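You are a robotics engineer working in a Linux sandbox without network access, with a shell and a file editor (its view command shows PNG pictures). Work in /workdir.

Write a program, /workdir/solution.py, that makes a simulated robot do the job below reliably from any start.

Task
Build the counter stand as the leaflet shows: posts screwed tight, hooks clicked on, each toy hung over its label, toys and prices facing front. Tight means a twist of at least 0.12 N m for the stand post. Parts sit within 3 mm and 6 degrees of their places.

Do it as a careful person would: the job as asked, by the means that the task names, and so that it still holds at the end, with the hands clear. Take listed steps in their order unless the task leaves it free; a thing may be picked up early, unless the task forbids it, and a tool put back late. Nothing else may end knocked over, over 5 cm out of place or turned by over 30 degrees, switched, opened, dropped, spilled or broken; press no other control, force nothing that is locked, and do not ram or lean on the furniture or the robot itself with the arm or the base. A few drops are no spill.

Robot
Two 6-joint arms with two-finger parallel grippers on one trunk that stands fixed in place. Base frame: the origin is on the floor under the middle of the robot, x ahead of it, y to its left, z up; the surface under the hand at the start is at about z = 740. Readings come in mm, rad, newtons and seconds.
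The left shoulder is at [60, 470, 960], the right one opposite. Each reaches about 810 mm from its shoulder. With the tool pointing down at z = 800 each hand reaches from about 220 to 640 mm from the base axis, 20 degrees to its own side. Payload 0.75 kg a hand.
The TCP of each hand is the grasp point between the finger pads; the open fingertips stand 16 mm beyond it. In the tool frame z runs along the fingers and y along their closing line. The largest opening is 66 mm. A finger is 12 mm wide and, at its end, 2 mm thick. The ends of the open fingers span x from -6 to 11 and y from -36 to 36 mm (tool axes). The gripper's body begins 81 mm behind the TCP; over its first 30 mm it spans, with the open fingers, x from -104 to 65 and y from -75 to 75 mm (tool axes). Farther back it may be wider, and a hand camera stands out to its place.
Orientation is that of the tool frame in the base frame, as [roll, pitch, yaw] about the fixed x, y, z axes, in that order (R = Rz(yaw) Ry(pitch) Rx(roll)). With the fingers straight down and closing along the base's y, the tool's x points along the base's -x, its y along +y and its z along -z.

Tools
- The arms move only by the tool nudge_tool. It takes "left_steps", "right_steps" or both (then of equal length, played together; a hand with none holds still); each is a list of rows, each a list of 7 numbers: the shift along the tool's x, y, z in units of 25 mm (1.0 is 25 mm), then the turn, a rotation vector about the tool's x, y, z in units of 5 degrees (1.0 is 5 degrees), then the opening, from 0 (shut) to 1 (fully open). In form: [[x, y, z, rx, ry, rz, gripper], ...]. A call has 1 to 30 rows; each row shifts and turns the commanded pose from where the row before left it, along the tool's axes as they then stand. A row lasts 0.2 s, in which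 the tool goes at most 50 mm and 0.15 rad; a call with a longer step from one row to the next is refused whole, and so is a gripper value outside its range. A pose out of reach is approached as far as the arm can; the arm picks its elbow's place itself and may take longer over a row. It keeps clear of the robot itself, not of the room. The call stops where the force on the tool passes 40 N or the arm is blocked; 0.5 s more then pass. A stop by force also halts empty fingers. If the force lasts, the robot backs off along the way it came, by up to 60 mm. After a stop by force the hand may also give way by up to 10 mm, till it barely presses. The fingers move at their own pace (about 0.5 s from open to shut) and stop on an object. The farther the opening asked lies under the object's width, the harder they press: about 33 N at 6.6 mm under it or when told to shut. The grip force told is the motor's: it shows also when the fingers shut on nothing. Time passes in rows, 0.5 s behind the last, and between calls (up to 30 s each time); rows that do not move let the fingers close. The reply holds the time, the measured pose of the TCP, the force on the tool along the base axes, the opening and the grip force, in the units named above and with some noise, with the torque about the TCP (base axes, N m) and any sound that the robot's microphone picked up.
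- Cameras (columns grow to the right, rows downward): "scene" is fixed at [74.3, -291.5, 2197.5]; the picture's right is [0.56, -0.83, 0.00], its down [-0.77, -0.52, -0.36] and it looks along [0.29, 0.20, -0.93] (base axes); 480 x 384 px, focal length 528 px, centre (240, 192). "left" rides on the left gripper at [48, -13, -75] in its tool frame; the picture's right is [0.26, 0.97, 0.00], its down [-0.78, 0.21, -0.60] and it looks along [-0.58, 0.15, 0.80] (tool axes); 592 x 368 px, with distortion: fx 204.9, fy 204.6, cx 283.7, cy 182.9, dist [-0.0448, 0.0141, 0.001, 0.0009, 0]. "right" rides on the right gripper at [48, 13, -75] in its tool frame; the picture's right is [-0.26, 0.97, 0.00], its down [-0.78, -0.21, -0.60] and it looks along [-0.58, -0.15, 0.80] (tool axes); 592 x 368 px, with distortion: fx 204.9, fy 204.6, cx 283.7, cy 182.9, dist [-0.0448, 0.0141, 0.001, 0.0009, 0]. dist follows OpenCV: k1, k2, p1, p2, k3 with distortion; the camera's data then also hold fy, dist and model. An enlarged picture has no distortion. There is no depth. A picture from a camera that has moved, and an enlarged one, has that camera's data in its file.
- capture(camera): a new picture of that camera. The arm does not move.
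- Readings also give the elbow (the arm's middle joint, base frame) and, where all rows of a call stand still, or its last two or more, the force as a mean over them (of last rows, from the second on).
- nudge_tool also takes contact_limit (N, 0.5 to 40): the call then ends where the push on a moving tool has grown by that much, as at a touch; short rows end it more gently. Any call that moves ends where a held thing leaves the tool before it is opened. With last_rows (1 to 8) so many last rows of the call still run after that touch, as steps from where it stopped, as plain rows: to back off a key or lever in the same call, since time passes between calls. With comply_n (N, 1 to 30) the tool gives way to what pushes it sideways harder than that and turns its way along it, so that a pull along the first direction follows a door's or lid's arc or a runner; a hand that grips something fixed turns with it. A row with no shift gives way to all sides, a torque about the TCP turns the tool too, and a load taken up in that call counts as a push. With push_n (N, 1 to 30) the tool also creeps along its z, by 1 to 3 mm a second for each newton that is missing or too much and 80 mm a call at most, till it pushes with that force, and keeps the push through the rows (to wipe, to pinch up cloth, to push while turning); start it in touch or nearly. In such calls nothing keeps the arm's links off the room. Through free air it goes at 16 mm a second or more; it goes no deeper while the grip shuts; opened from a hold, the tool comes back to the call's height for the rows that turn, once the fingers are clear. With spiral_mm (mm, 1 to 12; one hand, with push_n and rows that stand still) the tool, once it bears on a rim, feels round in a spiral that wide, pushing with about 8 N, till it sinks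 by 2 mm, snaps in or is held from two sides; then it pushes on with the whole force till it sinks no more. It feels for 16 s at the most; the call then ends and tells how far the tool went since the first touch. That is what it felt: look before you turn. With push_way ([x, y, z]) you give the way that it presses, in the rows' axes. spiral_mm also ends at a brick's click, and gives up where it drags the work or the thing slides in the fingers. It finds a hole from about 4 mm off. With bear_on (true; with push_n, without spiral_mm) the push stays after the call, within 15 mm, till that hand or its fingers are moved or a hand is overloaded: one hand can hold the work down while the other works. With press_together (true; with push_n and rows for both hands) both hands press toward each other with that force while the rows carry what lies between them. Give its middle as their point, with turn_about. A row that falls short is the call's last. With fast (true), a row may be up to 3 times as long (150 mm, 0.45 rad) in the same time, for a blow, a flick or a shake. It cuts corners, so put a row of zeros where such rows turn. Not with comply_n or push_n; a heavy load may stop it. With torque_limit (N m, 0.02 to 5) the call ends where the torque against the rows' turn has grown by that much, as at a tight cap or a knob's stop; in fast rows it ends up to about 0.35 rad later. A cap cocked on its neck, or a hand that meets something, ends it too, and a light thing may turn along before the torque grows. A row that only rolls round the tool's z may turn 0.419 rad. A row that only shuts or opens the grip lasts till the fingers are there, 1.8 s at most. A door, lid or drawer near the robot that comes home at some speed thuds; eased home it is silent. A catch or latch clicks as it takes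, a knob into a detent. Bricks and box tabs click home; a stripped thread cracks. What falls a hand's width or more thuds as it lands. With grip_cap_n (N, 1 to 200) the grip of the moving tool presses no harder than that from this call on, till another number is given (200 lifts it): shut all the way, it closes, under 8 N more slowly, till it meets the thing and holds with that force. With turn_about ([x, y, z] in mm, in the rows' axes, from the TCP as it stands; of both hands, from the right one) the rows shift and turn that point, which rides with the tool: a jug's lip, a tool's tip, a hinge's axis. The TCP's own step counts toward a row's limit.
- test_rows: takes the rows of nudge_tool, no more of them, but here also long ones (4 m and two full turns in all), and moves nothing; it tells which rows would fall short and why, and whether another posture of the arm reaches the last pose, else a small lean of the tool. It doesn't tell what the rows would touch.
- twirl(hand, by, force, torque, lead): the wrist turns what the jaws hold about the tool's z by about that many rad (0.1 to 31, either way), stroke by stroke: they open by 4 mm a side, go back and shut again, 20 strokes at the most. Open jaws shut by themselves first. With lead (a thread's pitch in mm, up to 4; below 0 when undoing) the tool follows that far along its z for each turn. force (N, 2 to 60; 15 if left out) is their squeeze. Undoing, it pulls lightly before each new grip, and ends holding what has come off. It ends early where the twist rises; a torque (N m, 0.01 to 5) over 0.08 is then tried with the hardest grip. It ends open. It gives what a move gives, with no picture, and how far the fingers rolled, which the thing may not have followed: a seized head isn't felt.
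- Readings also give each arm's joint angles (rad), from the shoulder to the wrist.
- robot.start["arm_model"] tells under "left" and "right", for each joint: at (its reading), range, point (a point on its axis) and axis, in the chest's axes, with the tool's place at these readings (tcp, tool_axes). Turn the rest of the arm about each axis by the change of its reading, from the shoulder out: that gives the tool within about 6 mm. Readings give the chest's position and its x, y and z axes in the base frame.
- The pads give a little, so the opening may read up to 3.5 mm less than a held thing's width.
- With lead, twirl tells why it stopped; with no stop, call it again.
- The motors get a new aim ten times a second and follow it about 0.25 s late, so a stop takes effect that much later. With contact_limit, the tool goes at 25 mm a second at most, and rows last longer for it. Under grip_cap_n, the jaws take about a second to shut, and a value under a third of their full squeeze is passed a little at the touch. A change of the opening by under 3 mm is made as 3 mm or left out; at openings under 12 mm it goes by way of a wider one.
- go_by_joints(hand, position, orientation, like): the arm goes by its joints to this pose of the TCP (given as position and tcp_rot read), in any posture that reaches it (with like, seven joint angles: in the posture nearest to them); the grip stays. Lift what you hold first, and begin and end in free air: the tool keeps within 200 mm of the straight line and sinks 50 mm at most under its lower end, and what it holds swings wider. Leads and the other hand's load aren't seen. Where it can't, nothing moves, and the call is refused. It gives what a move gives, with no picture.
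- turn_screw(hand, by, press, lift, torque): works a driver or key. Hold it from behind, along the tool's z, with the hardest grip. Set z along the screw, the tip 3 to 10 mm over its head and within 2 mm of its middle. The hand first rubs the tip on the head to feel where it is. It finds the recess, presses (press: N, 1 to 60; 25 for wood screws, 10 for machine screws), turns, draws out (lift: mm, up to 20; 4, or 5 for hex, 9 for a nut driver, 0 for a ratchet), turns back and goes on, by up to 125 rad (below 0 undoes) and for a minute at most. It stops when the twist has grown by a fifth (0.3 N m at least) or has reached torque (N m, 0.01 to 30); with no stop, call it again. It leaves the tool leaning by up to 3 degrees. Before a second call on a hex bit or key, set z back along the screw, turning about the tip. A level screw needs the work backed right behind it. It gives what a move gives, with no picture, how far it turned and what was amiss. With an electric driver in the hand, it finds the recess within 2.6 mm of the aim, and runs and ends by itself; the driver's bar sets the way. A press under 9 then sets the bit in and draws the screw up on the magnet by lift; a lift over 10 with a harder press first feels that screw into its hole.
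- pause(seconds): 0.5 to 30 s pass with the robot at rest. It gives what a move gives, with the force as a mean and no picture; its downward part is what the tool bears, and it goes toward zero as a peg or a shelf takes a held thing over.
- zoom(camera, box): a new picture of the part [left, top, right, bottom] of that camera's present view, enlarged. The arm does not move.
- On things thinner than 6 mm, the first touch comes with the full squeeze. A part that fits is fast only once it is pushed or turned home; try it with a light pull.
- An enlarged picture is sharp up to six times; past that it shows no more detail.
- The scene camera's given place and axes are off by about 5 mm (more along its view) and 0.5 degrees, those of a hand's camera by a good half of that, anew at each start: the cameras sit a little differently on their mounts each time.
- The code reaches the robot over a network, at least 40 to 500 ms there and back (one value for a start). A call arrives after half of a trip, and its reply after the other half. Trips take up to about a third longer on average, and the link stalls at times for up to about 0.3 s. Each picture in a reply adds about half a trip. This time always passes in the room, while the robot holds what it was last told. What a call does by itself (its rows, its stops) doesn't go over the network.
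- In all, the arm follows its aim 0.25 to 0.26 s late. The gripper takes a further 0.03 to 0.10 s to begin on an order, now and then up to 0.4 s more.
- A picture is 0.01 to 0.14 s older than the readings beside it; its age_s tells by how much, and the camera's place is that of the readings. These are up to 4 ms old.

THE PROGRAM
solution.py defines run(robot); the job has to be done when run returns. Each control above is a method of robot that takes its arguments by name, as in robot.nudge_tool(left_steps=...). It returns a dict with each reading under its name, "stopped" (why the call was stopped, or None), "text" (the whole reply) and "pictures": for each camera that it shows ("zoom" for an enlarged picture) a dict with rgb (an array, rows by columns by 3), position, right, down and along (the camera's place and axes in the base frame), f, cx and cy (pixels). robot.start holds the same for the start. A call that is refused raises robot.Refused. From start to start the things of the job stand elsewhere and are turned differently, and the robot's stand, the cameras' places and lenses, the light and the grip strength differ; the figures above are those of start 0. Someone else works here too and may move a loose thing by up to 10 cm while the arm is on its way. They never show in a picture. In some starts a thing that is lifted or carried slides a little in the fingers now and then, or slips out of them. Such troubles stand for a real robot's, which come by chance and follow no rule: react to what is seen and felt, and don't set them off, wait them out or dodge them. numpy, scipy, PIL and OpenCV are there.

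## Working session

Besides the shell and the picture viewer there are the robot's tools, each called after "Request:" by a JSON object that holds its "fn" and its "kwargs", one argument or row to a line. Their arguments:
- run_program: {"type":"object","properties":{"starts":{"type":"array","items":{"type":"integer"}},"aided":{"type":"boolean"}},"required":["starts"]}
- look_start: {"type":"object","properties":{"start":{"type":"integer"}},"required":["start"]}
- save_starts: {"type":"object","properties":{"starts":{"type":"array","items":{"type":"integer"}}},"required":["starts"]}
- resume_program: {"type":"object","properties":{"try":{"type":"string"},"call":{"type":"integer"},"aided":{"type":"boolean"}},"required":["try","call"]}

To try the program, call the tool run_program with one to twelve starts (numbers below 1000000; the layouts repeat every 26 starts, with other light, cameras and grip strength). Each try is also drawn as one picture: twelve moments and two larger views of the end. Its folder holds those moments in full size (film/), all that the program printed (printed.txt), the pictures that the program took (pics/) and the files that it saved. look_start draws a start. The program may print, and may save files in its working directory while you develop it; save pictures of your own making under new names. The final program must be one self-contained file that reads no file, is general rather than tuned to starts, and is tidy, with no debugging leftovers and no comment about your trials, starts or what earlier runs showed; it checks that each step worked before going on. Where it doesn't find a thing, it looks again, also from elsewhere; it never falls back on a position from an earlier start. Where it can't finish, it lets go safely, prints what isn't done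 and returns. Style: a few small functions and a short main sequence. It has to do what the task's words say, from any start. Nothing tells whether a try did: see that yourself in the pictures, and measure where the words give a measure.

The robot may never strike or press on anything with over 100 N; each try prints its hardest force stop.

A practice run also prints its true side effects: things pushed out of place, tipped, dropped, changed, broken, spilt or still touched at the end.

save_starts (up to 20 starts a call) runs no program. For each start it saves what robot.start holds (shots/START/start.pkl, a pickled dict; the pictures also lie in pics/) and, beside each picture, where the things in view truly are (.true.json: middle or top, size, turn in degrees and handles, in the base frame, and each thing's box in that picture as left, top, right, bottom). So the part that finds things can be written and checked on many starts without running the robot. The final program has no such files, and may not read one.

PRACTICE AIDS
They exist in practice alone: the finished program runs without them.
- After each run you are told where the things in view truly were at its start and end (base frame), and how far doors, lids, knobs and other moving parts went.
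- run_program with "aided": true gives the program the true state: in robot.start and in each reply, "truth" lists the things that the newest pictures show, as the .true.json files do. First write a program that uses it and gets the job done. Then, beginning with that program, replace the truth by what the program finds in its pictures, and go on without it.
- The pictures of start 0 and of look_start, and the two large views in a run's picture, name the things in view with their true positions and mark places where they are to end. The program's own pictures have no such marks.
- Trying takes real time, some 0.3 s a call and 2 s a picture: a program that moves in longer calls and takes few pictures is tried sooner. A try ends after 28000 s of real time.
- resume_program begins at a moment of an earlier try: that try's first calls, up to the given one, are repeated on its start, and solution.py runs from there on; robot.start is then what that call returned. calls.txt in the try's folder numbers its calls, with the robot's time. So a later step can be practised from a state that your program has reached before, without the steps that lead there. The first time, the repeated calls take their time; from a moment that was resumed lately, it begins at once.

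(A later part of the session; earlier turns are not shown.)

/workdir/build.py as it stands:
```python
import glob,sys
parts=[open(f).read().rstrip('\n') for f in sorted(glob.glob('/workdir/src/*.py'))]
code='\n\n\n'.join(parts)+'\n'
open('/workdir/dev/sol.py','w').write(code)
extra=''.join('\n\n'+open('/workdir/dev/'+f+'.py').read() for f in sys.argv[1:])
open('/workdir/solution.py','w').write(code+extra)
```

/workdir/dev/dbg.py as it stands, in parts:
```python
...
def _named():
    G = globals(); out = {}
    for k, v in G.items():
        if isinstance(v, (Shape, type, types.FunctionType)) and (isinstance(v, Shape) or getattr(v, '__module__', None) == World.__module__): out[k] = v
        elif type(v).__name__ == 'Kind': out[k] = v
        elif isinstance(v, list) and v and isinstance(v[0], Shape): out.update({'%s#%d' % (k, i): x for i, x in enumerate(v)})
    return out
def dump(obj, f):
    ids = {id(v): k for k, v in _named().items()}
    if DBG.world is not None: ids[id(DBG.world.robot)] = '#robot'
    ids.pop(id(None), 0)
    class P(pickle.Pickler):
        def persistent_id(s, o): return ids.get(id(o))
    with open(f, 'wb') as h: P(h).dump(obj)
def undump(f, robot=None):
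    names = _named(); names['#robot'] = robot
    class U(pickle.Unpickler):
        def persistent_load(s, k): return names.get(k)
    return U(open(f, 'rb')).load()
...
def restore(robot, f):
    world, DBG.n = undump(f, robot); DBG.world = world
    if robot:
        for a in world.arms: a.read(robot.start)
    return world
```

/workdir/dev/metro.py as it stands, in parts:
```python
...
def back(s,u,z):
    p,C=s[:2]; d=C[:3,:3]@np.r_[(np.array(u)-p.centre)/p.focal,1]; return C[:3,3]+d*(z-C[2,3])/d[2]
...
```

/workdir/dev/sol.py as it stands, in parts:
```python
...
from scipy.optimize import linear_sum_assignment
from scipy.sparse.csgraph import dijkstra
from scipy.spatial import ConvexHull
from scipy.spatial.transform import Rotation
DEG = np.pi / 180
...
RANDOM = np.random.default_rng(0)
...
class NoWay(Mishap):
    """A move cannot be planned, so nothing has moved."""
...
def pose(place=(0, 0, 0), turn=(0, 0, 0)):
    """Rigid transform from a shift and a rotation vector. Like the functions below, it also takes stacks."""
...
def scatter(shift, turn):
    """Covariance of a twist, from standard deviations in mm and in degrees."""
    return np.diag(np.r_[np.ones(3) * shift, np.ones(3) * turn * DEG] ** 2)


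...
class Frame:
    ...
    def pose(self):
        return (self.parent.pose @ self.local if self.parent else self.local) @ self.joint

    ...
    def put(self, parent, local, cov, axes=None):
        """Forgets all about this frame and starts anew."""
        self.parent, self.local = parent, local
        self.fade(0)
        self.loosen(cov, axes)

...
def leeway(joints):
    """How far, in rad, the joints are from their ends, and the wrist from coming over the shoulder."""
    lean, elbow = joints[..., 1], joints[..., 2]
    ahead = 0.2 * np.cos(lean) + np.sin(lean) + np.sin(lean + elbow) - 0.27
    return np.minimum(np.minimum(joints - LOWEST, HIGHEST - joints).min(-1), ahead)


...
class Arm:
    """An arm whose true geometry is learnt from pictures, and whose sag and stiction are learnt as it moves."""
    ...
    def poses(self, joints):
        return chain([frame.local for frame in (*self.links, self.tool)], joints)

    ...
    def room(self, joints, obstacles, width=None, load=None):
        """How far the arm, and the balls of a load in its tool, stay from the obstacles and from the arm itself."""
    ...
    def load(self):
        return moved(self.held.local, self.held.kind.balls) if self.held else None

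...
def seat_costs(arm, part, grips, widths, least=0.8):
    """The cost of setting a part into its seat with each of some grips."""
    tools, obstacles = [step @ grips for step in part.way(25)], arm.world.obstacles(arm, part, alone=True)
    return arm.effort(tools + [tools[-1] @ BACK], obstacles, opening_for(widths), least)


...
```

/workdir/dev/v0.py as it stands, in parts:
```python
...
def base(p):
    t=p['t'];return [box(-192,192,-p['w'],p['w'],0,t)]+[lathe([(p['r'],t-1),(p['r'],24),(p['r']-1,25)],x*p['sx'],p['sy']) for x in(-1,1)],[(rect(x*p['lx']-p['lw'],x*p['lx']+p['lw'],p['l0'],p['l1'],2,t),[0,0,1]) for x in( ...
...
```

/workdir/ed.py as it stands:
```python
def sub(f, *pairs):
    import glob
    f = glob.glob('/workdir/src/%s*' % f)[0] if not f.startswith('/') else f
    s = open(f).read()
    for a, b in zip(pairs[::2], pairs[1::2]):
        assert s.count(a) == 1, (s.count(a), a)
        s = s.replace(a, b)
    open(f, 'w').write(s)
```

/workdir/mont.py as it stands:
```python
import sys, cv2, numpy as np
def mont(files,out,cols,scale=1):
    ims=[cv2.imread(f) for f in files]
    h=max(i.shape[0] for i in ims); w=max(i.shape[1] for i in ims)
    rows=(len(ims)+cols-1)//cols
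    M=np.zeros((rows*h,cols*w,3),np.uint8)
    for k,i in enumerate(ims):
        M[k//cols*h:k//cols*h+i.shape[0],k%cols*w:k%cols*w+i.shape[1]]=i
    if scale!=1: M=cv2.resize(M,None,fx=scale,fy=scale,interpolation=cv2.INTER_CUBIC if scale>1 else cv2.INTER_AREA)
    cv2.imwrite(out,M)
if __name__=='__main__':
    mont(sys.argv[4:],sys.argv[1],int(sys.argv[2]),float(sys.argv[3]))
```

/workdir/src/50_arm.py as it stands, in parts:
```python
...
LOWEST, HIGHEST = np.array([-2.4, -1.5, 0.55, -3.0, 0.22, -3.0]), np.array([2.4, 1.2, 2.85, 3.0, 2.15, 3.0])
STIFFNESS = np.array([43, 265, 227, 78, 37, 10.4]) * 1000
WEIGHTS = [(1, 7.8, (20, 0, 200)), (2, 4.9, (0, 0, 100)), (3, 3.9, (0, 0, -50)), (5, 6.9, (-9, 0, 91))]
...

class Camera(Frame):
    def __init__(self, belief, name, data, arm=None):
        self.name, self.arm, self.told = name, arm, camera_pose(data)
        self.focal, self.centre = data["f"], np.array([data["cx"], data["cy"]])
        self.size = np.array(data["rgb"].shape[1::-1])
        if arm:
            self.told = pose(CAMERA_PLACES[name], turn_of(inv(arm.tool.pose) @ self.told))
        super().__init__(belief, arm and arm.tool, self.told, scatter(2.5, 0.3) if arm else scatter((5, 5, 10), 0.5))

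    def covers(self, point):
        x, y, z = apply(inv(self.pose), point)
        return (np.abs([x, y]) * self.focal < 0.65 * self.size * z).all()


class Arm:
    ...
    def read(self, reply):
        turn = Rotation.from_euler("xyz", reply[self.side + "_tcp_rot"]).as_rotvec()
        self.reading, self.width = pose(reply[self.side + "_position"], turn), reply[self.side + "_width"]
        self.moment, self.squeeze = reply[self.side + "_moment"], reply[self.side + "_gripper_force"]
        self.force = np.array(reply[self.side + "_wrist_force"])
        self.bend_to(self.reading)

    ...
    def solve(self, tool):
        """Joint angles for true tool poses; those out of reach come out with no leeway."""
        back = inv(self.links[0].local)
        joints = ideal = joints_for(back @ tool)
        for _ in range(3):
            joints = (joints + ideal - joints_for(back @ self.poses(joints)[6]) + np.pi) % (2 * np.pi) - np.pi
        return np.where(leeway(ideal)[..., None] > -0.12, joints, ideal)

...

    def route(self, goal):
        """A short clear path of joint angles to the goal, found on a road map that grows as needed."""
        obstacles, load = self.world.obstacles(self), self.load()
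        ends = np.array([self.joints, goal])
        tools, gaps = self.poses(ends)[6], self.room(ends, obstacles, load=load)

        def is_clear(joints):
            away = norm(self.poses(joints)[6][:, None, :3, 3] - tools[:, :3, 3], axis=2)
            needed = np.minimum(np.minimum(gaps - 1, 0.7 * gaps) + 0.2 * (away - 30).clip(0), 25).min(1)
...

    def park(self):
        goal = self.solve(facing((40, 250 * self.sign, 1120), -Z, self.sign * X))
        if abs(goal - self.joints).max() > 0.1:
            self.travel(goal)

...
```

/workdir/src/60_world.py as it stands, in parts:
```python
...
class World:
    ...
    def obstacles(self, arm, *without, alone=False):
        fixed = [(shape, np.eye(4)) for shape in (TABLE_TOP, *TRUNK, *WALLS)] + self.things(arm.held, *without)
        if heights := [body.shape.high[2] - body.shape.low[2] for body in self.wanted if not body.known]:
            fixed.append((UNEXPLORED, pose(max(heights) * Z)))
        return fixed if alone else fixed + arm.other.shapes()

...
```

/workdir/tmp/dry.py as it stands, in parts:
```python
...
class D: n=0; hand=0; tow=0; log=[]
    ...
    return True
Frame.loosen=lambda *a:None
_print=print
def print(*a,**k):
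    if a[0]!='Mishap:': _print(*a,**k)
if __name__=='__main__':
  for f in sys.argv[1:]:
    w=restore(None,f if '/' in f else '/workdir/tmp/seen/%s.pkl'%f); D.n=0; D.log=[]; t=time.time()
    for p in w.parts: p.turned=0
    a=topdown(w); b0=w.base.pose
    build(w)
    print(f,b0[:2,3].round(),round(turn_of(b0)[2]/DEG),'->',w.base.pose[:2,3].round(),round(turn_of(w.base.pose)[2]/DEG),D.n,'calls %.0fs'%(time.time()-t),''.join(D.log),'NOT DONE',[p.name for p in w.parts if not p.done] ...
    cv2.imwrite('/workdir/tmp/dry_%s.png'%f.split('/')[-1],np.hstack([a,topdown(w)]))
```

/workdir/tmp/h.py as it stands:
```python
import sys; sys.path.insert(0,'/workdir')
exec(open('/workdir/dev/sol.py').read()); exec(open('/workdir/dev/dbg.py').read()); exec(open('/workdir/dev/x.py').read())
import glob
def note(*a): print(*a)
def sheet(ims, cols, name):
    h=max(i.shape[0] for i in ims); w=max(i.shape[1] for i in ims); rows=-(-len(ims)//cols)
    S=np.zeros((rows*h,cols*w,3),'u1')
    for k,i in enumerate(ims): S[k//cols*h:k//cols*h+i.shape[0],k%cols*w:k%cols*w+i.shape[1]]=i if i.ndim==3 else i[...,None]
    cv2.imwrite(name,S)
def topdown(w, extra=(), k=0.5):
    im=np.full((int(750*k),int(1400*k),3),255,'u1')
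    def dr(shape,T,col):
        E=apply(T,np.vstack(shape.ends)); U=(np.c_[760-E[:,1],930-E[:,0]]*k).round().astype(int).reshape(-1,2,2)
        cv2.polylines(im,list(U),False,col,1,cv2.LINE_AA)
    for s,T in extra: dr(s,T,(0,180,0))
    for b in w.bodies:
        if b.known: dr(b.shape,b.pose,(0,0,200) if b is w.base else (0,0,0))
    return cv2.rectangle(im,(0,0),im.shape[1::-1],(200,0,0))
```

```bash
cd /workdir && python - <<'EOF'
from ed import sub
sub('85','swing[0, 2, 3].round(), ','swing[:1, 2, 3].round(), ')
EOF
python build.py dbg x; export OMP_NUM_THREADS=1 OPENBLAS_NUM_THREADS=1; (python tmp/dry.py 1 2 3 4 5 6 7 8 10 11 > tmp/d1.txt 2>&1 &  python tmp/dry.py 0 9 12 15 16 17 19 21 22 25 > tmp/d2.txt 2>&1; wait); cat tmp/d1.txt tmp/d2.txt | sed -E 's/^ +[0-9]+ MISHAP/  M/; s/\[[-0-9.np(), float]*\]$//' | uniq -c | cut -c1-260
```

```text
      1 No hand gets at the foot of a post, so it may not be quite tight.
      1   M no clear way for the right arm 
     27   M the hook does not click on 
      1 1 [553.  36.] -80 -> [475.  46.] -87 1221 calls 24s  pos31s0 poHs18s7 baHTTT hoH hoH ho ho ho ho ho ho ho ho ho ho ho ho ho ho ho ho ho ho ho ho ho ho ho ho ho ho he NOT DONE ['hook', 'hook', 'hook', 'hook', 'toy card', 'toy card', 'toy card', 'toy car
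      1   M no clear way for the left arm 
      7   M no hand gets at the bar 
      1 2 [511.  25.] -100 -> [475.  18.] -88 355 calls 6s  pos27s12 po poHs32s14 ba ba ba ba ba ba baT NOT DONE ['bar', 'hook', 'hook', 'hook', 'hook', 'toy card', 'toy card', 'toy card', 'toy card', 'price holder', 'price holder', 'price holder', 'price hold
      1   M no clear way for the left arm 
      9   M the hook does not click on 
      3   M no hand gets at the hook 
      9   M the hook does not click on 
      3   M no hand gets at the hook 
      3   M the hook does not click on 
      1   M no hand gets at the hook 
      1 3 [465. 138.] -90 -> [465. 138.] -90 1039 calls 10s  pos36s17 po pos22s8 ba hoH ho ho hoH ho ho ho ho ho ho ho ho ho ho ho ho ho ho ho ho ho ho ho ho ho ho ho ho he NOT DONE ['hook', 'hook', 'hook', 'hook', 'toy card', 'toy card', 'toy card', 'toy card
     28   M the hook does not click on 
      1 4 [507.  -8.] -100 -> [457. -43.] -87 1220 calls 7s  pos26s12 poHs36s15 baT ho ho ho ho ho ho ho ho ho ho ho ho ho ho ho ho ho ho ho ho ho ho ho ho ho ho ho ho he NOT DONE ['hook', 'hook', 'hook', 'hook', 'toy card', 'toy card', 'toy card', 'toy card',
      6   M the hook does not click on 
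      3   M no hand gets at the hook 
      9   M the hook does not click on 
      3   M no hand gets at the hook 
      5   M the hook does not click on 
      1   M no hand gets at the hook 
      1   M the hook does not click on 
      1 5 [529.  48.] -90 -> [466.  69.] -89 1078 calls 10s  pos30s12 poHs24s9 baHTT hoH ho ho ho ho ho ho ho ho ho ho ho ho ho ho ho ho ho ho ho ho ho ho ho ho ho ho ho he NOT DONE ['hook', 'hook', 'hook', 'hook', 'toy card', 'toy card', 'toy card', 'toy card
     28   M the hook does not click on 
      1 6 [534.  49.] -90 -> [466.  65.] -89 1273 calls 10s  pos30s12 poHs23s9 baHTT hoH ho ho ho ho ho ho ho ho ho ho ho ho ho ho ho ho ho ho ho ho ho ho ho ho ho ho ho he NOT DONE ['hook', 'hook', 'hook', 'hook', 'toy card', 'toy card', 'toy card', 'toy card
      3   M no clear way for the left arm 
     28   M the hook does not click on 
      1 7 [477.  59.] -90 -> [477.  59.] -90 1237 calls 16s  po pos23s15 po pos28s13 baH ba hoH ho ho ho ho ho ho ho ho ho ho ho ho ho ho ho ho ho ho ho ho ho ho ho ho ho ho ho he NOT DONE ['hook', 'hook', 'hook', 'hook', 'toy card', 'toy card', 'toy card', 't
     28   M the hook does not click on 
      1 8 [555.  34.] -96 -> [471.  73.] -91 1279 calls 9s  pos22s10 poHs24s8 baHTT hoH ho ho ho ho ho ho ho ho ho ho ho ho ho ho ho ho ho ho ho ho ho ho ho ho ho ho ho he NOT DONE ['hook', 'hook', 'hook', 'hook', 'toy card', 'toy card', 'toy card', 'toy card'
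     28   M the hook does not click on 
      1 10 [516.  30.] -86 -> [516.  30.] -86 1236 calls 10s  pos32s14 poHs24s10 baH hoH ho ho ho ho ho ho ho ho ho ho ho ho ho ho ho ho ho ho ho ho ho ho ho ho ho ho ho he NOT DONE ['hook', 'hook', 'hook', 'hook', 'toy card', 'toy card', 'toy card', 'toy card
      1   M no clear way for the left arm 
     28   M the hook does not click on 
      1 11 [490.  97.] -90 -> [490.  97.] -90 1226 calls 11s  pos36s17 po pos24s10 ba hoH ho ho hoH ho ho ho ho ho ho ho ho ho ho ho ho ho ho ho ho ho ho ho ho ho ho ho ho he NOT DONE ['hook', 'hook', 'hook', 'hook', 'toy card', 'toy card', 'toy card', 'toy ca
      1 No hand gets at the foot of a post, so it may not be quite tight.
     28   M the hook does not click on 
      7   M no hand gets at the header 
      1 0 [602. 137.] -90 -> [556. 137.] -106 1368 calls 24s  pos25s11 pos6s2 baHT hoH ho ho hoH ho ho hoH ho ho hoH ho ho ho ho ho ho ho ho ho ho ho ho ho ho ho ho ho ho he he he he he he he NOT DONE ['hook', 'hook', 'hook', 'hook', 'toy card', 'toy card', 't
      1 Traceback (most recent call last):
      1   File "/workdir/tmp/dry.py", line 36, in <module>
      1     for p in w.parts: p.turned=0
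      1              ^^^^^^^
      1 AttributeError: 'World' object has no attribute 'parts'. Did you mean: 'arms'?
```

```bash
cd /workdir && python - <<'EOF'
from ed import sub
sub('/workdir/tmp/dry.py',"Frame.loosen=lambda *a:None\n","Frame.loosen=lambda *a:None\ndef _press(s,*a): s.world.heard+='snap'\nArm.press=_press\n_route=Arm.route\ndef _r(s,g):\n    try: return _route(s,g)\n    except NoWay:\n        e=np.array([s.joints,g]); o=s.world.obstacles(s); nm={id(v):k for k,v in _named().items()}\n        near=[[nm.get(id(x[0])) for x in o if s.room(q,[x],load=s.load())<20] for q in e]\n        print('      ROUTE',s.side,[sys._getframe(k).f_code.co_name for k in (2,3,4)],s.held and s.held.name,s.room(e,o,load=s.load()),leeway(e),near,s.poses(e)[6][:,:3,3].round().tolist()); dump((s.world,s,g),'/workdir/tmp/route_%s_%d.pkl'%(f,D.n)); raise\nArm.route=_r\n")
EOF
cat > dry <<'EOF'
#!/bin/bash
cd /workdir; export OMP_NUM_THREADS=1 OPENBLAS_NUM_THREADS=1; rm -f tmp/route_*.pkl
printf '%s\n' "$@" | xargs -P2 -I{} sh -c 'python tmp/dry.py {} > tmp/d_{}.txt 2>&1'
for s in "$@"; do cat tmp/d_$s.txt; done | sed -E 's/^ +[0-9]+ MISHAP(.*) \[[-0-9.np(), float]*\]$/  M\1/' | uniq -c | sed -E 's/^ +1 //' | cut -c1-${W:-250}
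EOF
chmod +x dry; rm tmp/seen/9.pkl tmp/seen/22.pkl; ./dry 0 1 2 3 4 5 6 7 8 10 11 12 15 16 17 19 21 25
```

```text
No hand gets at the foot of a post, so it may not be quite tight.
      ROUTE right ['hand_over', 'carry_to_seat', 'install'] hook [13.2 30. ] [0.3 0.3] [['BAR', 'POST'], []] [[509.0, -119.0, 797.0], [358.0, 134.0, 907.0]]
  M no clear way for the right arm
      ROUTE left ['carry_to_seat', 'install', 'attempt'] toy card [ 4.9  10.07] [0.46 0.76] [['TABLE_TOP'], ['HOOK']] [[467.0, 579.0, 837.0], [499.0, 224.0, 917.0]]
  M no clear way for the left arm
      ROUTE left ['carry_to_seat', 'install', 'attempt'] price holder [30.  27.2] [0.51 0.34] [[], []] [[386.0, -41.0, 880.0], [548.0, 297.0, 985.0]]
  M no clear way for the left arm
      7   M no hand gets at the header
0 [602. 137.] -90 -> [556. 137.] -106 1046 calls 40s  pos25s11 pos6s2 baHT hoH hoH hoH hoH hoH to to to toHH to prH pr prH prH pr he he he he he he he NOT DONE ['header']
No hand gets at the foot of a post, so it may not be quite tight.
      ROUTE right ['hand_over', 'carry_to_seat', 'install'] hook [ 9.77 30.  ] [0.4  0.55] [['HOOK_RACK', 'HOOK'], []] [[570.0, -223.0, 844.0], [302.0, 30.0, 890.0]]
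  M no clear way for the right arm
      ROUTE left ['carry_to_seat', 'install', 'attempt'] toy card [ 7.25 10.07] [0.04 0.47] [['TABLE_TOP', 'CARD'], ['HEADER', 'HOOK']] [[500.0, 389.0, 843.0], [390.0, 144.0, 917.0]]
  M no clear way for the left arm
      ROUTE left ['carry_to_seat', 'install', 'attempt'] toy card [ 2.64 10.07] [0.51 0.71] [['TABLE_TOP', 'CARD_RACK'], ['HEADER', 'HOOK']] [[479.0, 475.0, 847.0], [392.0, 109.0, 917.0]]
  M no clear way for the left arm
      ROUTE right ['reach_for', 'pick', 'install'] None [14.53 16.92] [0.47 0.52] [['PRICE'], ['BAR']] [[422.0, 48.0, 980.0], [507.0, -290.0, 801.0]]
  M no clear way for the right arm
1 [553.  36.] -80 -> [475.  46.] -87 894 calls 38s  pos31s0 poHs18s7 baHTTT hoH hoH ho ho ho to to to to toH toH prH pr pr pr pr he NOT DONE []
      ROUTE left ['reach_for', 'pick', 'install'] None [22.3  26.36] [0.4 0.7] [[], []] [[543.0, 173.0, 802.0], [503.0, 481.0, 889.0]]
  M no clear way for the left arm
      7   M no hand gets at the bar
2 [511.  25.] -100 -> [475.  18.] -88 340 calls 8s  pos27s12 po pos32s14 ba ba ba ba ba ba baT NOT DONE ['bar', 'hook', 'hook', 'hook', 'hook', 'toy card', 'toy card', 'toy card', 'toy card', 'price holder', 'price holder', 'price holder', 'price hol
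      ROUTE left ['reach_for', 'pick', 'install'] None [22.58 21.04] [0.44 0.59] [[], []] [[484.0, 277.0, 802.0], [536.0, 508.0, 838.0]]
  M no clear way for the left arm
      7   M no hand gets at the hook
      ROUTE left ['hand_over', 'carry_to_seat', 'install'] toy card [13.56 26.43] [0.64 0.56] [['TABLE_TOP'], []] [[442.0, 517.0, 836.0], [328.0, -10.0, 889.0]]
  M no clear way for the left arm
      7   M no hand gets at the toy card
3 [465. 138.] -90 -> [465. 138.] -90 775 calls 30s  pos36s17 po pos22s8 ba hoH hoH ho ho ho ho ho ho ho ho to toH toHH to to to to to to to prH prH pr he NOT DONE ['hook', 'toy card', 'toy card', 'price holder']
      ROUTE left ['carry_to_seat', 'install', 'attempt'] toy card [ 4.12 10.07] [0.48 0.71] [['TABLE_TOP', 'HOOK_RACK', 'CARD_RACK'], ['HOOK']] [[478.0, 514.0, 837.0], [374.0, 20.0, 917.0]]
  M no clear way for the left arm
      7   M no hand gets at the price holder
4 [507.  -8.] -100 -> [457. -43.] -87 845 calls 27s  pos26s12 poHs36s15 baT ho ho ho ho toH to to to toH prH pr pr pr pr pr pr pr pr pr he NOT DONE ['price holder']
      7   M no hand gets at the hook
5 [529.  48.] -90 -> [466.  69.] -89 858 calls 33s  pos30s12 poHs24s9 baHTT hoH ho ho ho ho ho ho ho ho ho toHH toH to prH prH pr he NOT DONE ['hook', 'toy card', 'price holder']
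      ROUTE left ['reach_for', 'pick', 'install'] None [12.12 20.89] [0.43 0.66] [['BAR'], []] [[539.0, 204.0, 802.0], [602.0, 427.0, 908.0]]
  M no clear way for the left arm
      ROUTE left ['carry_to_seat', 'install', 'attempt'] toy card [11.81  7.49] [0.52 0.57] [['TABLE_TOP'], ['HOOK', 'HOOK']] [[500.0, 474.0, 832.0], [388.0, -37.0, 917.0]]
  M no clear way for the left arm
6 [534.  49.] -90 -> [466.  65.] -89 939 calls 32s  pos30s12 po poHs23s9 baHTT hoH ho ho ho to toHH toH to to prH pr pr pr he NOT DONE []
      ROUTE left ['carry_to_seat', 'install', 'attempt'] post [25.75 26.  ] [0.67 0.56] [[], []] [[535.0, 416.0, 851.0], [516.0, 230.0, 850.0]]
  M no clear way for the left arm
      ROUTE left ['reach_for', 'pick', 'install'] None [ 8.26 20.82] [0.42 0.61] [['BAR'], []] [[484.0, 207.0, 800.0], [521.0, 378.0, 832.0]]
  M no clear way for the left arm
      ROUTE left ['carry_to_seat', 'install', 'attempt'] toy card [10.9  10.07] [0.34 0.47] [['CARD'], ['HOOK']] [[659.0, 237.0, 844.0], [397.0, 162.0, 917.0]]
  M no clear way for the left arm
      ROUTE left ['park', 'pick', 'install'] None [26.01 30.  ] [0.77 0.39] [[], []] [[424.0, 255.0, 947.0], [40.0, 250.0, 1120.0]]
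  M no clear way for the left arm
      ROUTE left ['park', 'attempt', 'assemble'] None [26.01 30.  ] [0.77 0.39] [[], []] [[424.0, 255.0, 947.0], [40.0, 250.0, 1120.0]]
7 [477.  59.] -90 -> [477.  59.] -90 921 calls 38s  po pos23s15 po pos28s13 baH hoH ho ho ho to to toHH toH toH prH pr pr pr pr he NOT DONE []
      ROUTE left ['hand_over', 'carry_to_seat', 'install'] toy card [16.56 23.46] [0.48 0.36] [['TABLE_TOP'], []] [[604.0, 446.0, 832.0], [308.0, 56.0, 869.0]]
  M no clear way for the left arm
      ROUTE left ['carry_to_seat', 'install', 'attempt'] header [ 2.12 29.  ] [0.43 0.55] [['CARD', 'PRICE', 'HOOK'], []] [[354.0, 164.0, 827.0], [516.0, 176.0, 1052.0]]
  M no clear way for the left arm
      ROUTE left ['park', 'attempt', 'assemble'] header [  2.12 -68.35] [0.43 0.33] [['CARD', 'PRICE', 'HOOK'], ['TRUNK#3']] [[354.0, 164.0, 827.0], [40.0, 250.0, 1120.0]]
8 [555.  34.] -96 -> [471.  73.] -91 946 calls 32s  pos22s10 poHs24s8 baHTT hoH ho ho ho to toHH toH toH to prH pr pr pr he he NOT DONE []
      ROUTE right ['reach_for', 'reach_round', 'screw_tight'] None [21.19 15.03] [0.28 0.33] [[], ['POST']] [[531.0, -120.0, 830.0], [574.0, -168.0, 912.0]]
  M no clear way for the right arm
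      ROUTE left ['park', 'carry_to_seat', 'install'] None [26.89 30.  ] [0.69 0.35] [[], []] [[330.0, 54.0, 915.0], [40.0, 250.0, 1120.0]]
  M no clear way for the left arm
      ROUTE right ['park', 'carry_to_seat', 'install'] None [22.5 30. ] [0.58 0.4 ] [[], []] [[335.0, -163.0, 884.0], [40.0, -250.0, 1120.0]]
  M no clear way for the right arm
      7   M no hand gets at the price holder
10 [516.  30.] -86 -> [516.  30.] -86 918 calls 34s  pos32s14 poHs24 pos24s10 baH hoH ho ho ho to toHH toH toH to prH prH pr pr pr pr pr pr pr pr pr he NOT DONE ['price holder']
      ROUTE left ['reach_for', 'pick', 'install'] None [22.3  21.01] [0.45 0.55] [[], []] [[503.0, 242.0, 802.0], [590.0, 440.0, 838.0]]
  M no clear way for the left arm
      ROUTE left ['carry_to_seat', 'install', 'attempt'] post [27.01 26.  ] [0.54 0.21] [[], []] [[612.0, 465.0, 847.0], [530.0, -70.0, 844.0]]
  M no clear way for the left arm
      ROUTE left ['carry_to_seat', 'install', 'attempt'] toy card [11.89 10.07] [0.38 0.75] [['TABLE_TOP'], ['HOOK']] [[502.0, 616.0, 833.0], [411.0, 79.0, 917.0]]
  M no clear way for the left arm
11 [490.  97.] -90 -> [490.  97.] -90 923 calls 34s  pos36s17 po po pos24s10 ba hoH hoH ho ho toHH toHH to to toH prH pr pr pr he NOT DONE []
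     28   M no hand gets at the base
No hand gets at the foot of a post, so it may not be quite tight.
      ROUTE left ['hand_over', 'carry_to_seat', 'install'] toy card [-0.12 30.  ] [0.62 0.6 ] [['TABLE_TOP', 'POST_RACK', 'CARD'], []] [[382.0, 352.0, 836.0], [303.0, -5.0, 889.0]]
  M no clear way for the left arm
      ROUTE left ['carry_to_seat', 'install', 'attempt'] toy card [ 4.15 10.07] [0.59 0.71] [['TRUNK#0'], ['HOOK']] [[248.0, 631.0, 844.0], [398.0, 57.0, 917.0]]
  M no clear way for the left arm
12 [541.  59.] -18 -> [469.  97.] -73 1156 calls 189s TTTTTTTTTTTTTTTTTTTTTTTTTTTTTT pos36s11 pos5s0 baTTT hoH ho ho ho toHH toH toHH to to toH prH prH pr pr he NOT DONE []
      ROUTE left ['carry_to_seat', 'install', 'attempt'] post [22.53 26.  ] [0.5  0.11] [[], []] [[582.0, 469.0, 851.0], [572.0, -23.0, 849.0]]
  M no clear way for the left arm
      ROUTE left ['carry_to_seat', 'install', 'attempt'] toy card [13.39 10.07] [0.32 0.63] [['TABLE_TOP'], ['HOOK']] [[580.0, 630.0, 834.0], [410.0, 172.0, 917.0]]
  M no clear way for the left arm
      ROUTE left ['carry_to_seat', 'install', 'attempt'] toy card [30.   10.07] [0.68 0.74] [[], ['HOOK']] [[280.0, 4.0, 1007.0], [424.0, 88.0, 917.0]]
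  M no clear way for the left arm
      ROUTE left ['carry_to_seat', 'install', 'attempt'] toy card [-1.66  8.96] [0.36 0.38] [['TABLE_TOP', 'CARD_RACK'], ['HOOK', 'HOOK']] [[500.0, 575.0, 837.0], [437.0, 11.0, 915.0]]
  M no clear way for the left arm
      ROUTE right ['park', 'carry_to_seat', 'install'] None [22.5 30. ] [0.67 0.39] [[], []] [[363.0, -59.0, 915.0], [40.0, -250.0, 1120.0]]
  M no clear way for the right arm
      ROUTE right ['park', 'attempt', 'assemble'] None [22.5 30. ] [0.67 0.39] [[], []] [[363.0, -59.0, 915.0], [40.0, -250.0, 1120.0]]
15 [546. 148.] -95 -> [500. 119.] -81 950 calls 40s  pos31s13 po pos15s5 baHT hoH hoH ho ho to to to toHH to to to prH prH pr pr pr he NOT DONE []
      ROUTE left ['carry_to_seat', 'install', 'attempt'] toy card [30.   10.07] [0.6 0.7] [[], ['HOOK']] [[294.0, -88.0, 944.0], [387.0, 127.0, 917.0]]
  M no clear way for the left arm
      ROUTE right ['carry_to_seat', 'install', 'attempt'] toy card [30.   10.07] [0.45 0.59] [[], ['HOOK']] [[345.0, 10.0, 987.0], [388.0, -7.0, 917.0]]
  M no clear way for the right arm
16 [567.  49.] -94 -> [467.  61.] -90 969 calls 34s  pos23s9 poHs20s8 baHTT hoH ho ho ho to toHH to toH to toH prH pr pr pr he NOT DONE []
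      ROUTE left ['reach_for', 'pick', 'install'] None [21.72 20.89] [0.35 0.6 ] [[], []] [[466.0, 31.0, 800.0], [562.0, 496.0, 838.0]]
  M no clear way for the left arm
      ROUTE left ['reach_for', 'pick', 'install'] None [19.21 18.42] [0.6  0.26] [['POST'], ['POST']] [[494.0, 369.0, 802.0], [420.0, 102.0, 805.0]]
  M no clear way for the left arm
     20   M no hand gets at the base
  M the left camera finds no place to look from
      7   M no hand gets at the price holder
17 [539. 126.] 90 -> [ 299. -347.] 87 1033 calls 258s T pos25s5 po pos36s19 ba baTTTTTTTTTTTTTTTTTTTTTTTTTTTTTT ho ho ho hoHH toH toH toH toH pr pr pr pr pr pr pr pr pr pr pr he NOT DONE ['price holder']
      7   M no hand gets at the post
19 [528.   8.] 87 -> [636. 130.] 2 274 calls 211s TTTTTTT pos36s12 po po po po po po po NOT DONE ['post', 'bar', 'hook', 'hook', 'hook', 'hook', 'toy card', 'toy card', 'toy card', 'toy card', 'price holder', 'price holder', 'price holder', 'price ho
21 [535. -47.] -90 -> [469. -66.] -90 927 calls 27s  pos23s9 poHs30s12 baHTT ho ho ho ho toHH toH toH toH pr pr pr pr he NOT DONE []
      ROUTE left ['carry_to_seat', 'install', 'attempt'] post [30. 26.] [0.52 0.48] [[], []] [[606.0, 394.0, 852.0], [528.0, 244.0, 850.0]]
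  M no clear way for the left arm
      ROUTE left ['reach_for', 'pick', 'install'] None [22.58 22.65] [0.43 0.31] [[], []] [[498.0, 219.0, 802.0], [577.0, 365.0, 827.0]]
  M no clear way for the left arm
25 [496.  71.] -87 -> [496.  71.] -87 937 calls 33s  po pos23s15 po pos24s7 ba hoH hoH ho ho to toHH toH toH prH prH pr pr he NOT DONE []
```

```bash
cd /workdir && mkdir -p tmp/routes && cp tmp/route_*.pkl tmp/routes/ && cat > p_.py <<'EOF'
from ed import sub
s=open('src/50_arm.py').read()
a=s.index('    def route'); b=s.index('    def park')
s=s[:a]+'''    def detour(self, joints, spread):
        """A random posture near the given one, mostly with the hand higher up and drawn back."""
        if RANDOM.random() < spread / 3:
            return (joints + RANDOM.normal((0, -0.2, 0, 0, 0, 0), 170 / SWAY)).clip(LOWEST + 0.05, HIGHEST - 0.05)
        tool = self.poses(joints)[6] @ pose(RANDOM.uniform(-50, 0) * Z, RANDOM.normal(0, 0.2 * spread, 3))
        return self.solve(pose(RANDOM.normal((-20, 0, 70 - 30 * spread), 10 + 70 * spread)) @ tool)

    def route(self, goal):
        """A clear path of joint angles to the goal. Trees of paths grow from both ends till they meet."""
        obstacles, load = self.world.obstacles(self), self.load()
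        ends = np.array([self.joints, goal])
        tools, gaps = self.poses(ends)[6], self.room(ends, obstacles, load=load)

        def clear_part(start, end):
            joints = np.linspace(start, end, int(norm((end - start) * SWAY) / 18) + 3)[1:]
            away = norm(self.poses(joints)[6][:, None, :3, 3] - tools[:, :3, 3], axis=2)
            needed = np.minimum(np.minimum(gaps - 1, 0.7 * gaps) + 0.2 * (away - 30).clip(0), 25).min(1)
            clear = self.room(joints, obstacles, load=load) > np.minimum(needed, caution * needed)
            return 1 if clear.all() else 0.8 * clear.argmin() / len(clear)

        trees = [ends[:1]], [ends[1:]]
        for k in range(700 if gaps[1] > -3 else 0):
            near, far, caution = trees[k % 2], trees[1 - k % 2], np.interp(k, (100, 600), (1, 0.4))
            target = self.detour(near[RANDOM.integers(len(near))][-1], min(k / 30, 1)) if k else ends[0]
            if k and leeway(target) < 0:
                continue
            for tree in (near, far):
                path = tree[norm(([path[-1] for path in tree] - target) * SWAY, axis=1).argmin()]
                part = clear_part(path[-1], target)
                target = path[-1] + part * (target - path[-1])
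                tree.append(np.vstack([path, target]))
            if part == 1:
                return straighten(np.vstack([trees[0][-1][:-1], trees[1][-1][::-1]]), clear_part)
        raise NoWay(f"no clear way for the {self.side} arm")

'''+s[b:]
open('src/50_arm.py','w').write(s)
sub('50','''class Camera(''','''def straighten(path, clear_part):
    """Cuts those corners of a path that can be cut."""
    for _ in range(2):
        rest, path = np.vstack([np.linspace(a, b, 4)[:-1] for a, b in itertools.pairwise(path)]), [path[-1]]
        while len(rest):
            first = next((k for k, joints in enumerate(rest[:-1]) if clear_part(path[-1], joints) == 1), len(rest) - 1)
            path, rest = [*path, rest[first]], rest[:first]
    return np.array(path)


class Camera(''','''STIFFNESS =''','''SWAY = np.array([600, 600, 450, 200, 250, 150])
STIFFNESS =''')
sub('00','from scipy.sparse.csgraph import dijkstra\n','')
EOF
python p_.py; python build.py dbg x; cat > tmp/t9.py <<'EOF'
exec(open('/workdir/tmp/h.py').read())
for f in sorted(glob.glob('/workdir/tmp/routes/*')):
    w,s,g=undump(f); t=time.time()
    try: p=s.route(g); assert (p[0]==s.joints).all() and (p[-1]==g).all(); r='%d/%.1f'%(len(p),norm(np.diff(p,axis=0)*SWAY,axis=1).sum()/norm((g-s.joints)*SWAY))
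    except NoWay: r='FAIL '+f[-12:]
    print(r,'%.1fs'%(time.time()-t),end=' | ')
EOF
python tmp/t9.py
```

```text
3/3.2 0.1s | 4/1.2 0.1s | 4/1.2 0.2s | 4/1.7 0.1s | 5/1.5 0.2s | 4/1.5 0.2s | 4/3.7 0.1s | 5/1.3 0.4s | 4/1.3 0.5s | 4/1.5 0.3s | 4/1.3 0.8s | 5/1.2 0.3s | 4/1.7 0.5s | 3/1.7 0.1s | 4/1.6 0.9s | 3/1.4 0.1s | 4/1.4 0.2s | 4/1.7 0.2s | 3/1.6 0.1s | 4/1.7 0.1s | 3/2.5 0.1s | 4/1.5 0.3s | 4/1.6 0.2s | 4/1.5 0.1s | 4/1.4 0.1s | 4/1.2 0.2s | 5/1.6 0.2s | 4/1.7 0.1s | 4/1.6 0.3s | 3/1.3 0.2s | 4/1.3 0.1s | 4/1.5 0.4s | 4/1.4 0.1s | 4/1.4 0.3s | 4/2.1 0.3s | 4/1.3 0.3s | 3/1.5 0.2s | FAIL te_8_903.pkl 0.0s | 
```

```bash
cd /workdir && python mont.py tmp/m.png 1 0.9 tmp/dry_{2,3,4,5,10}.png
```

```text
(no output)
```

View /workdir/tmp/m.png

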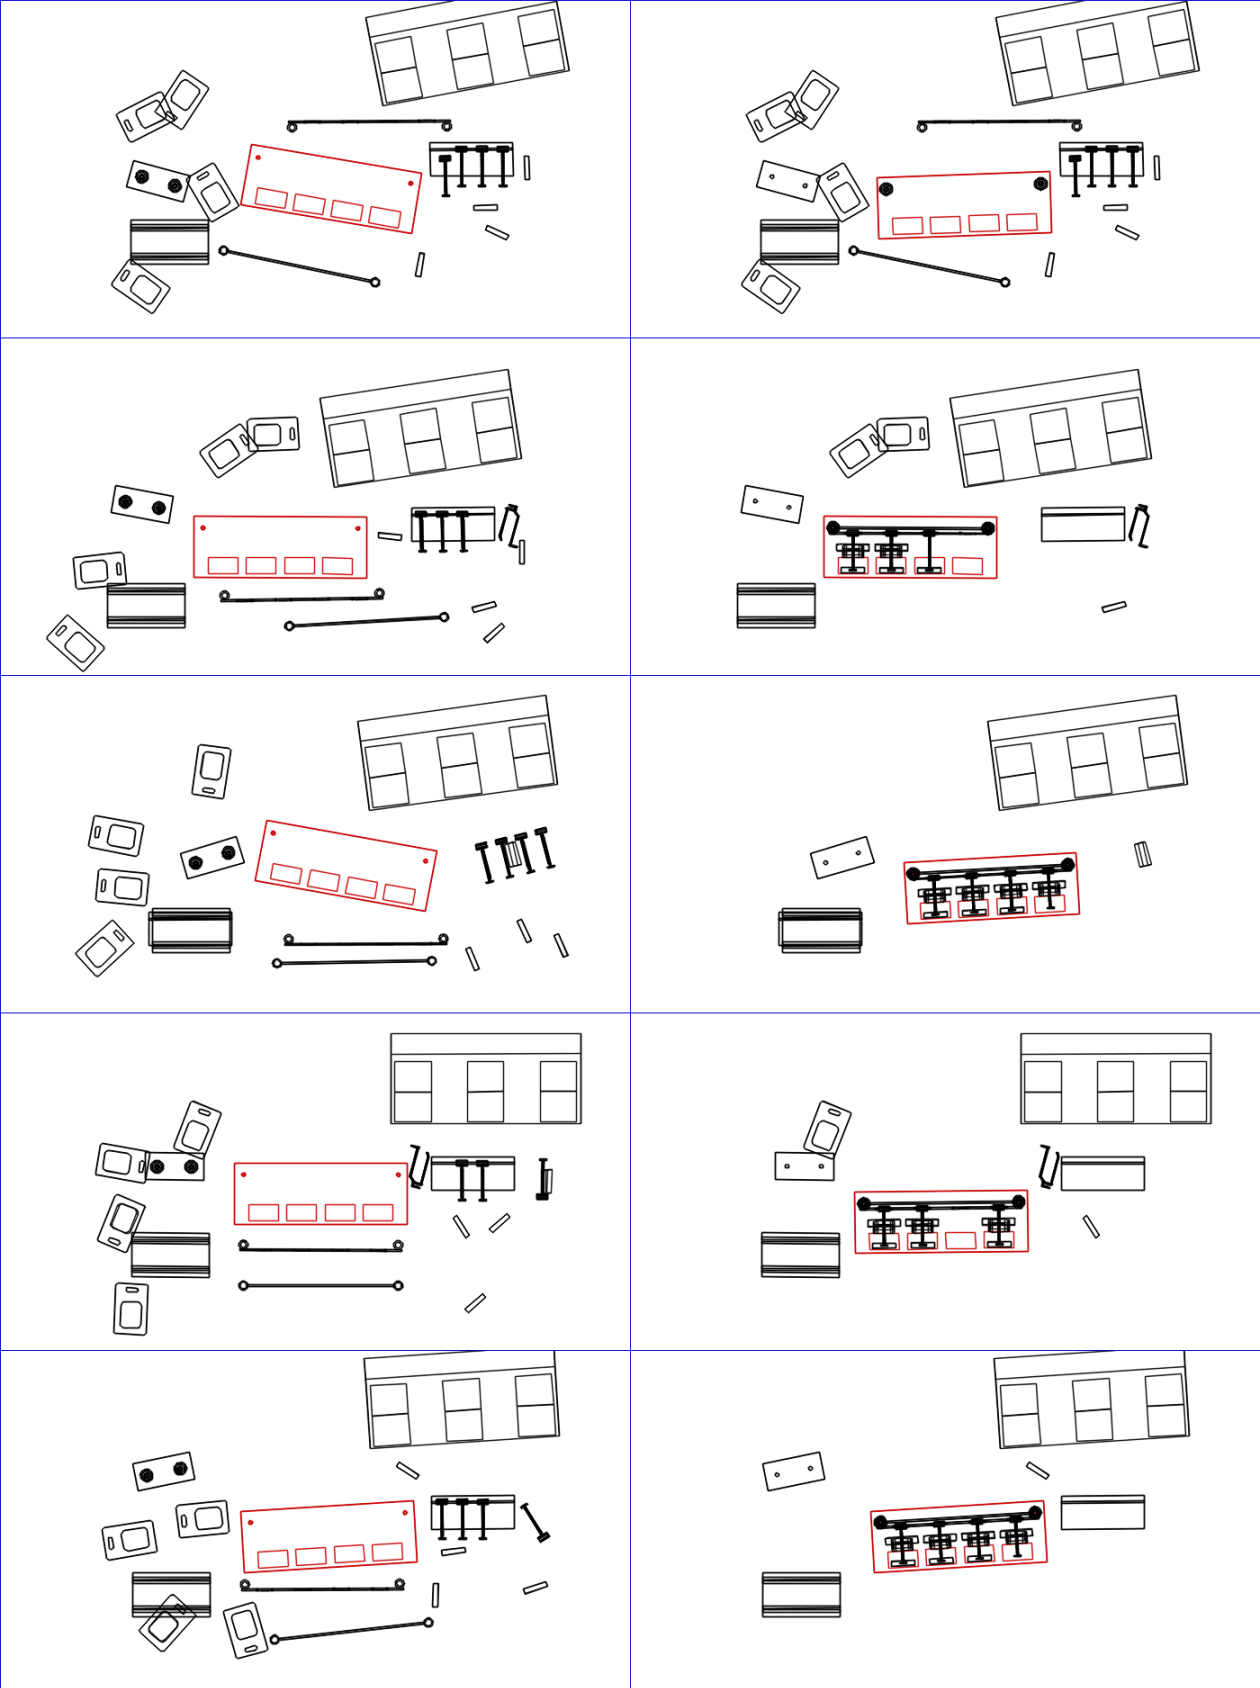

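```bash
cd /workdir && cat > tmp/t10.py <<'EOF'
exec(open('/workdir/tmp/h.py').read())
w=restore(None,'/workdir/tmp/seen/21.pkl')
for b in w.bodies[1:]: b.known=False
w.wanted=set()
for p in w.parts[:-1]: p.put(p.host,p.seat,scatter(1,1)); p.known=True
H=w.parts[-1]; z=w.base.pose[2,3]
for yaw in (-90,-105,-75,-60):
  print('yaw',yaw)
  for x in (470,500,530,560,590):
    row=[]
    for y in (-50,0,50,100,150,200,250):
        w.base.local=pose((x,y,z),yaw*DEG*Z); k=H.kind
        c=np.array([(seat_costs(a,H,k.grips,k.widths).min(0)+k.costs)[k.widths<10] for a in w.arms])
        row.append('%5.1f'%c.min())
    print(x,*row)
EOF
python tmp/t10.py
```

```text
yaw -90
470   2.1   2.7   2.1   1.1   0.5   0.3   0.2
500   2.8   4.4   3.0   2.2   1.4   0.6   0.4
530   5.1   inf   5.4   3.7   2.6   2.3   1.2
560   inf   inf   inf   inf   6.1   4.4   3.6
590   inf   inf   inf   inf   inf   inf   inf
yaw -105
470   0.9   1.9   2.2   3.1   1.6   0.7   0.4
500   1.9   2.1   3.2   4.4   inf   2.9   1.3
530   2.2   3.0   4.2   inf   inf   inf   inf
560   3.2   4.2   inf   inf   inf   inf   inf
590   4.7   inf   inf   inf   inf   inf   inf
yaw -75
470   2.3   1.9   1.0   0.4   0.2   0.2   0.2
500   3.3   2.2   1.9   1.0   0.4   0.3   0.2
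530   4.3   3.2   2.2   2.0   1.2   0.6   0.4
560   inf   4.4   3.3   2.4   2.1   1.9   1.1
590   inf   inf   5.0   4.0   3.1   2.5   2.4
yaw -60
470   2.6   1.6   0.5   0.2   0.2   0.2   0.2
500   2.5   2.2   1.0   0.4   0.2   0.2   0.2
530   2.9   2.1   2.0   0.9   0.4   0.3   0.2
560   3.7   2.6   2.1   1.9   1.2   0.6   0.4
590   4.7   3.6   2.6   2.1   2.0   1.7   1.1
```

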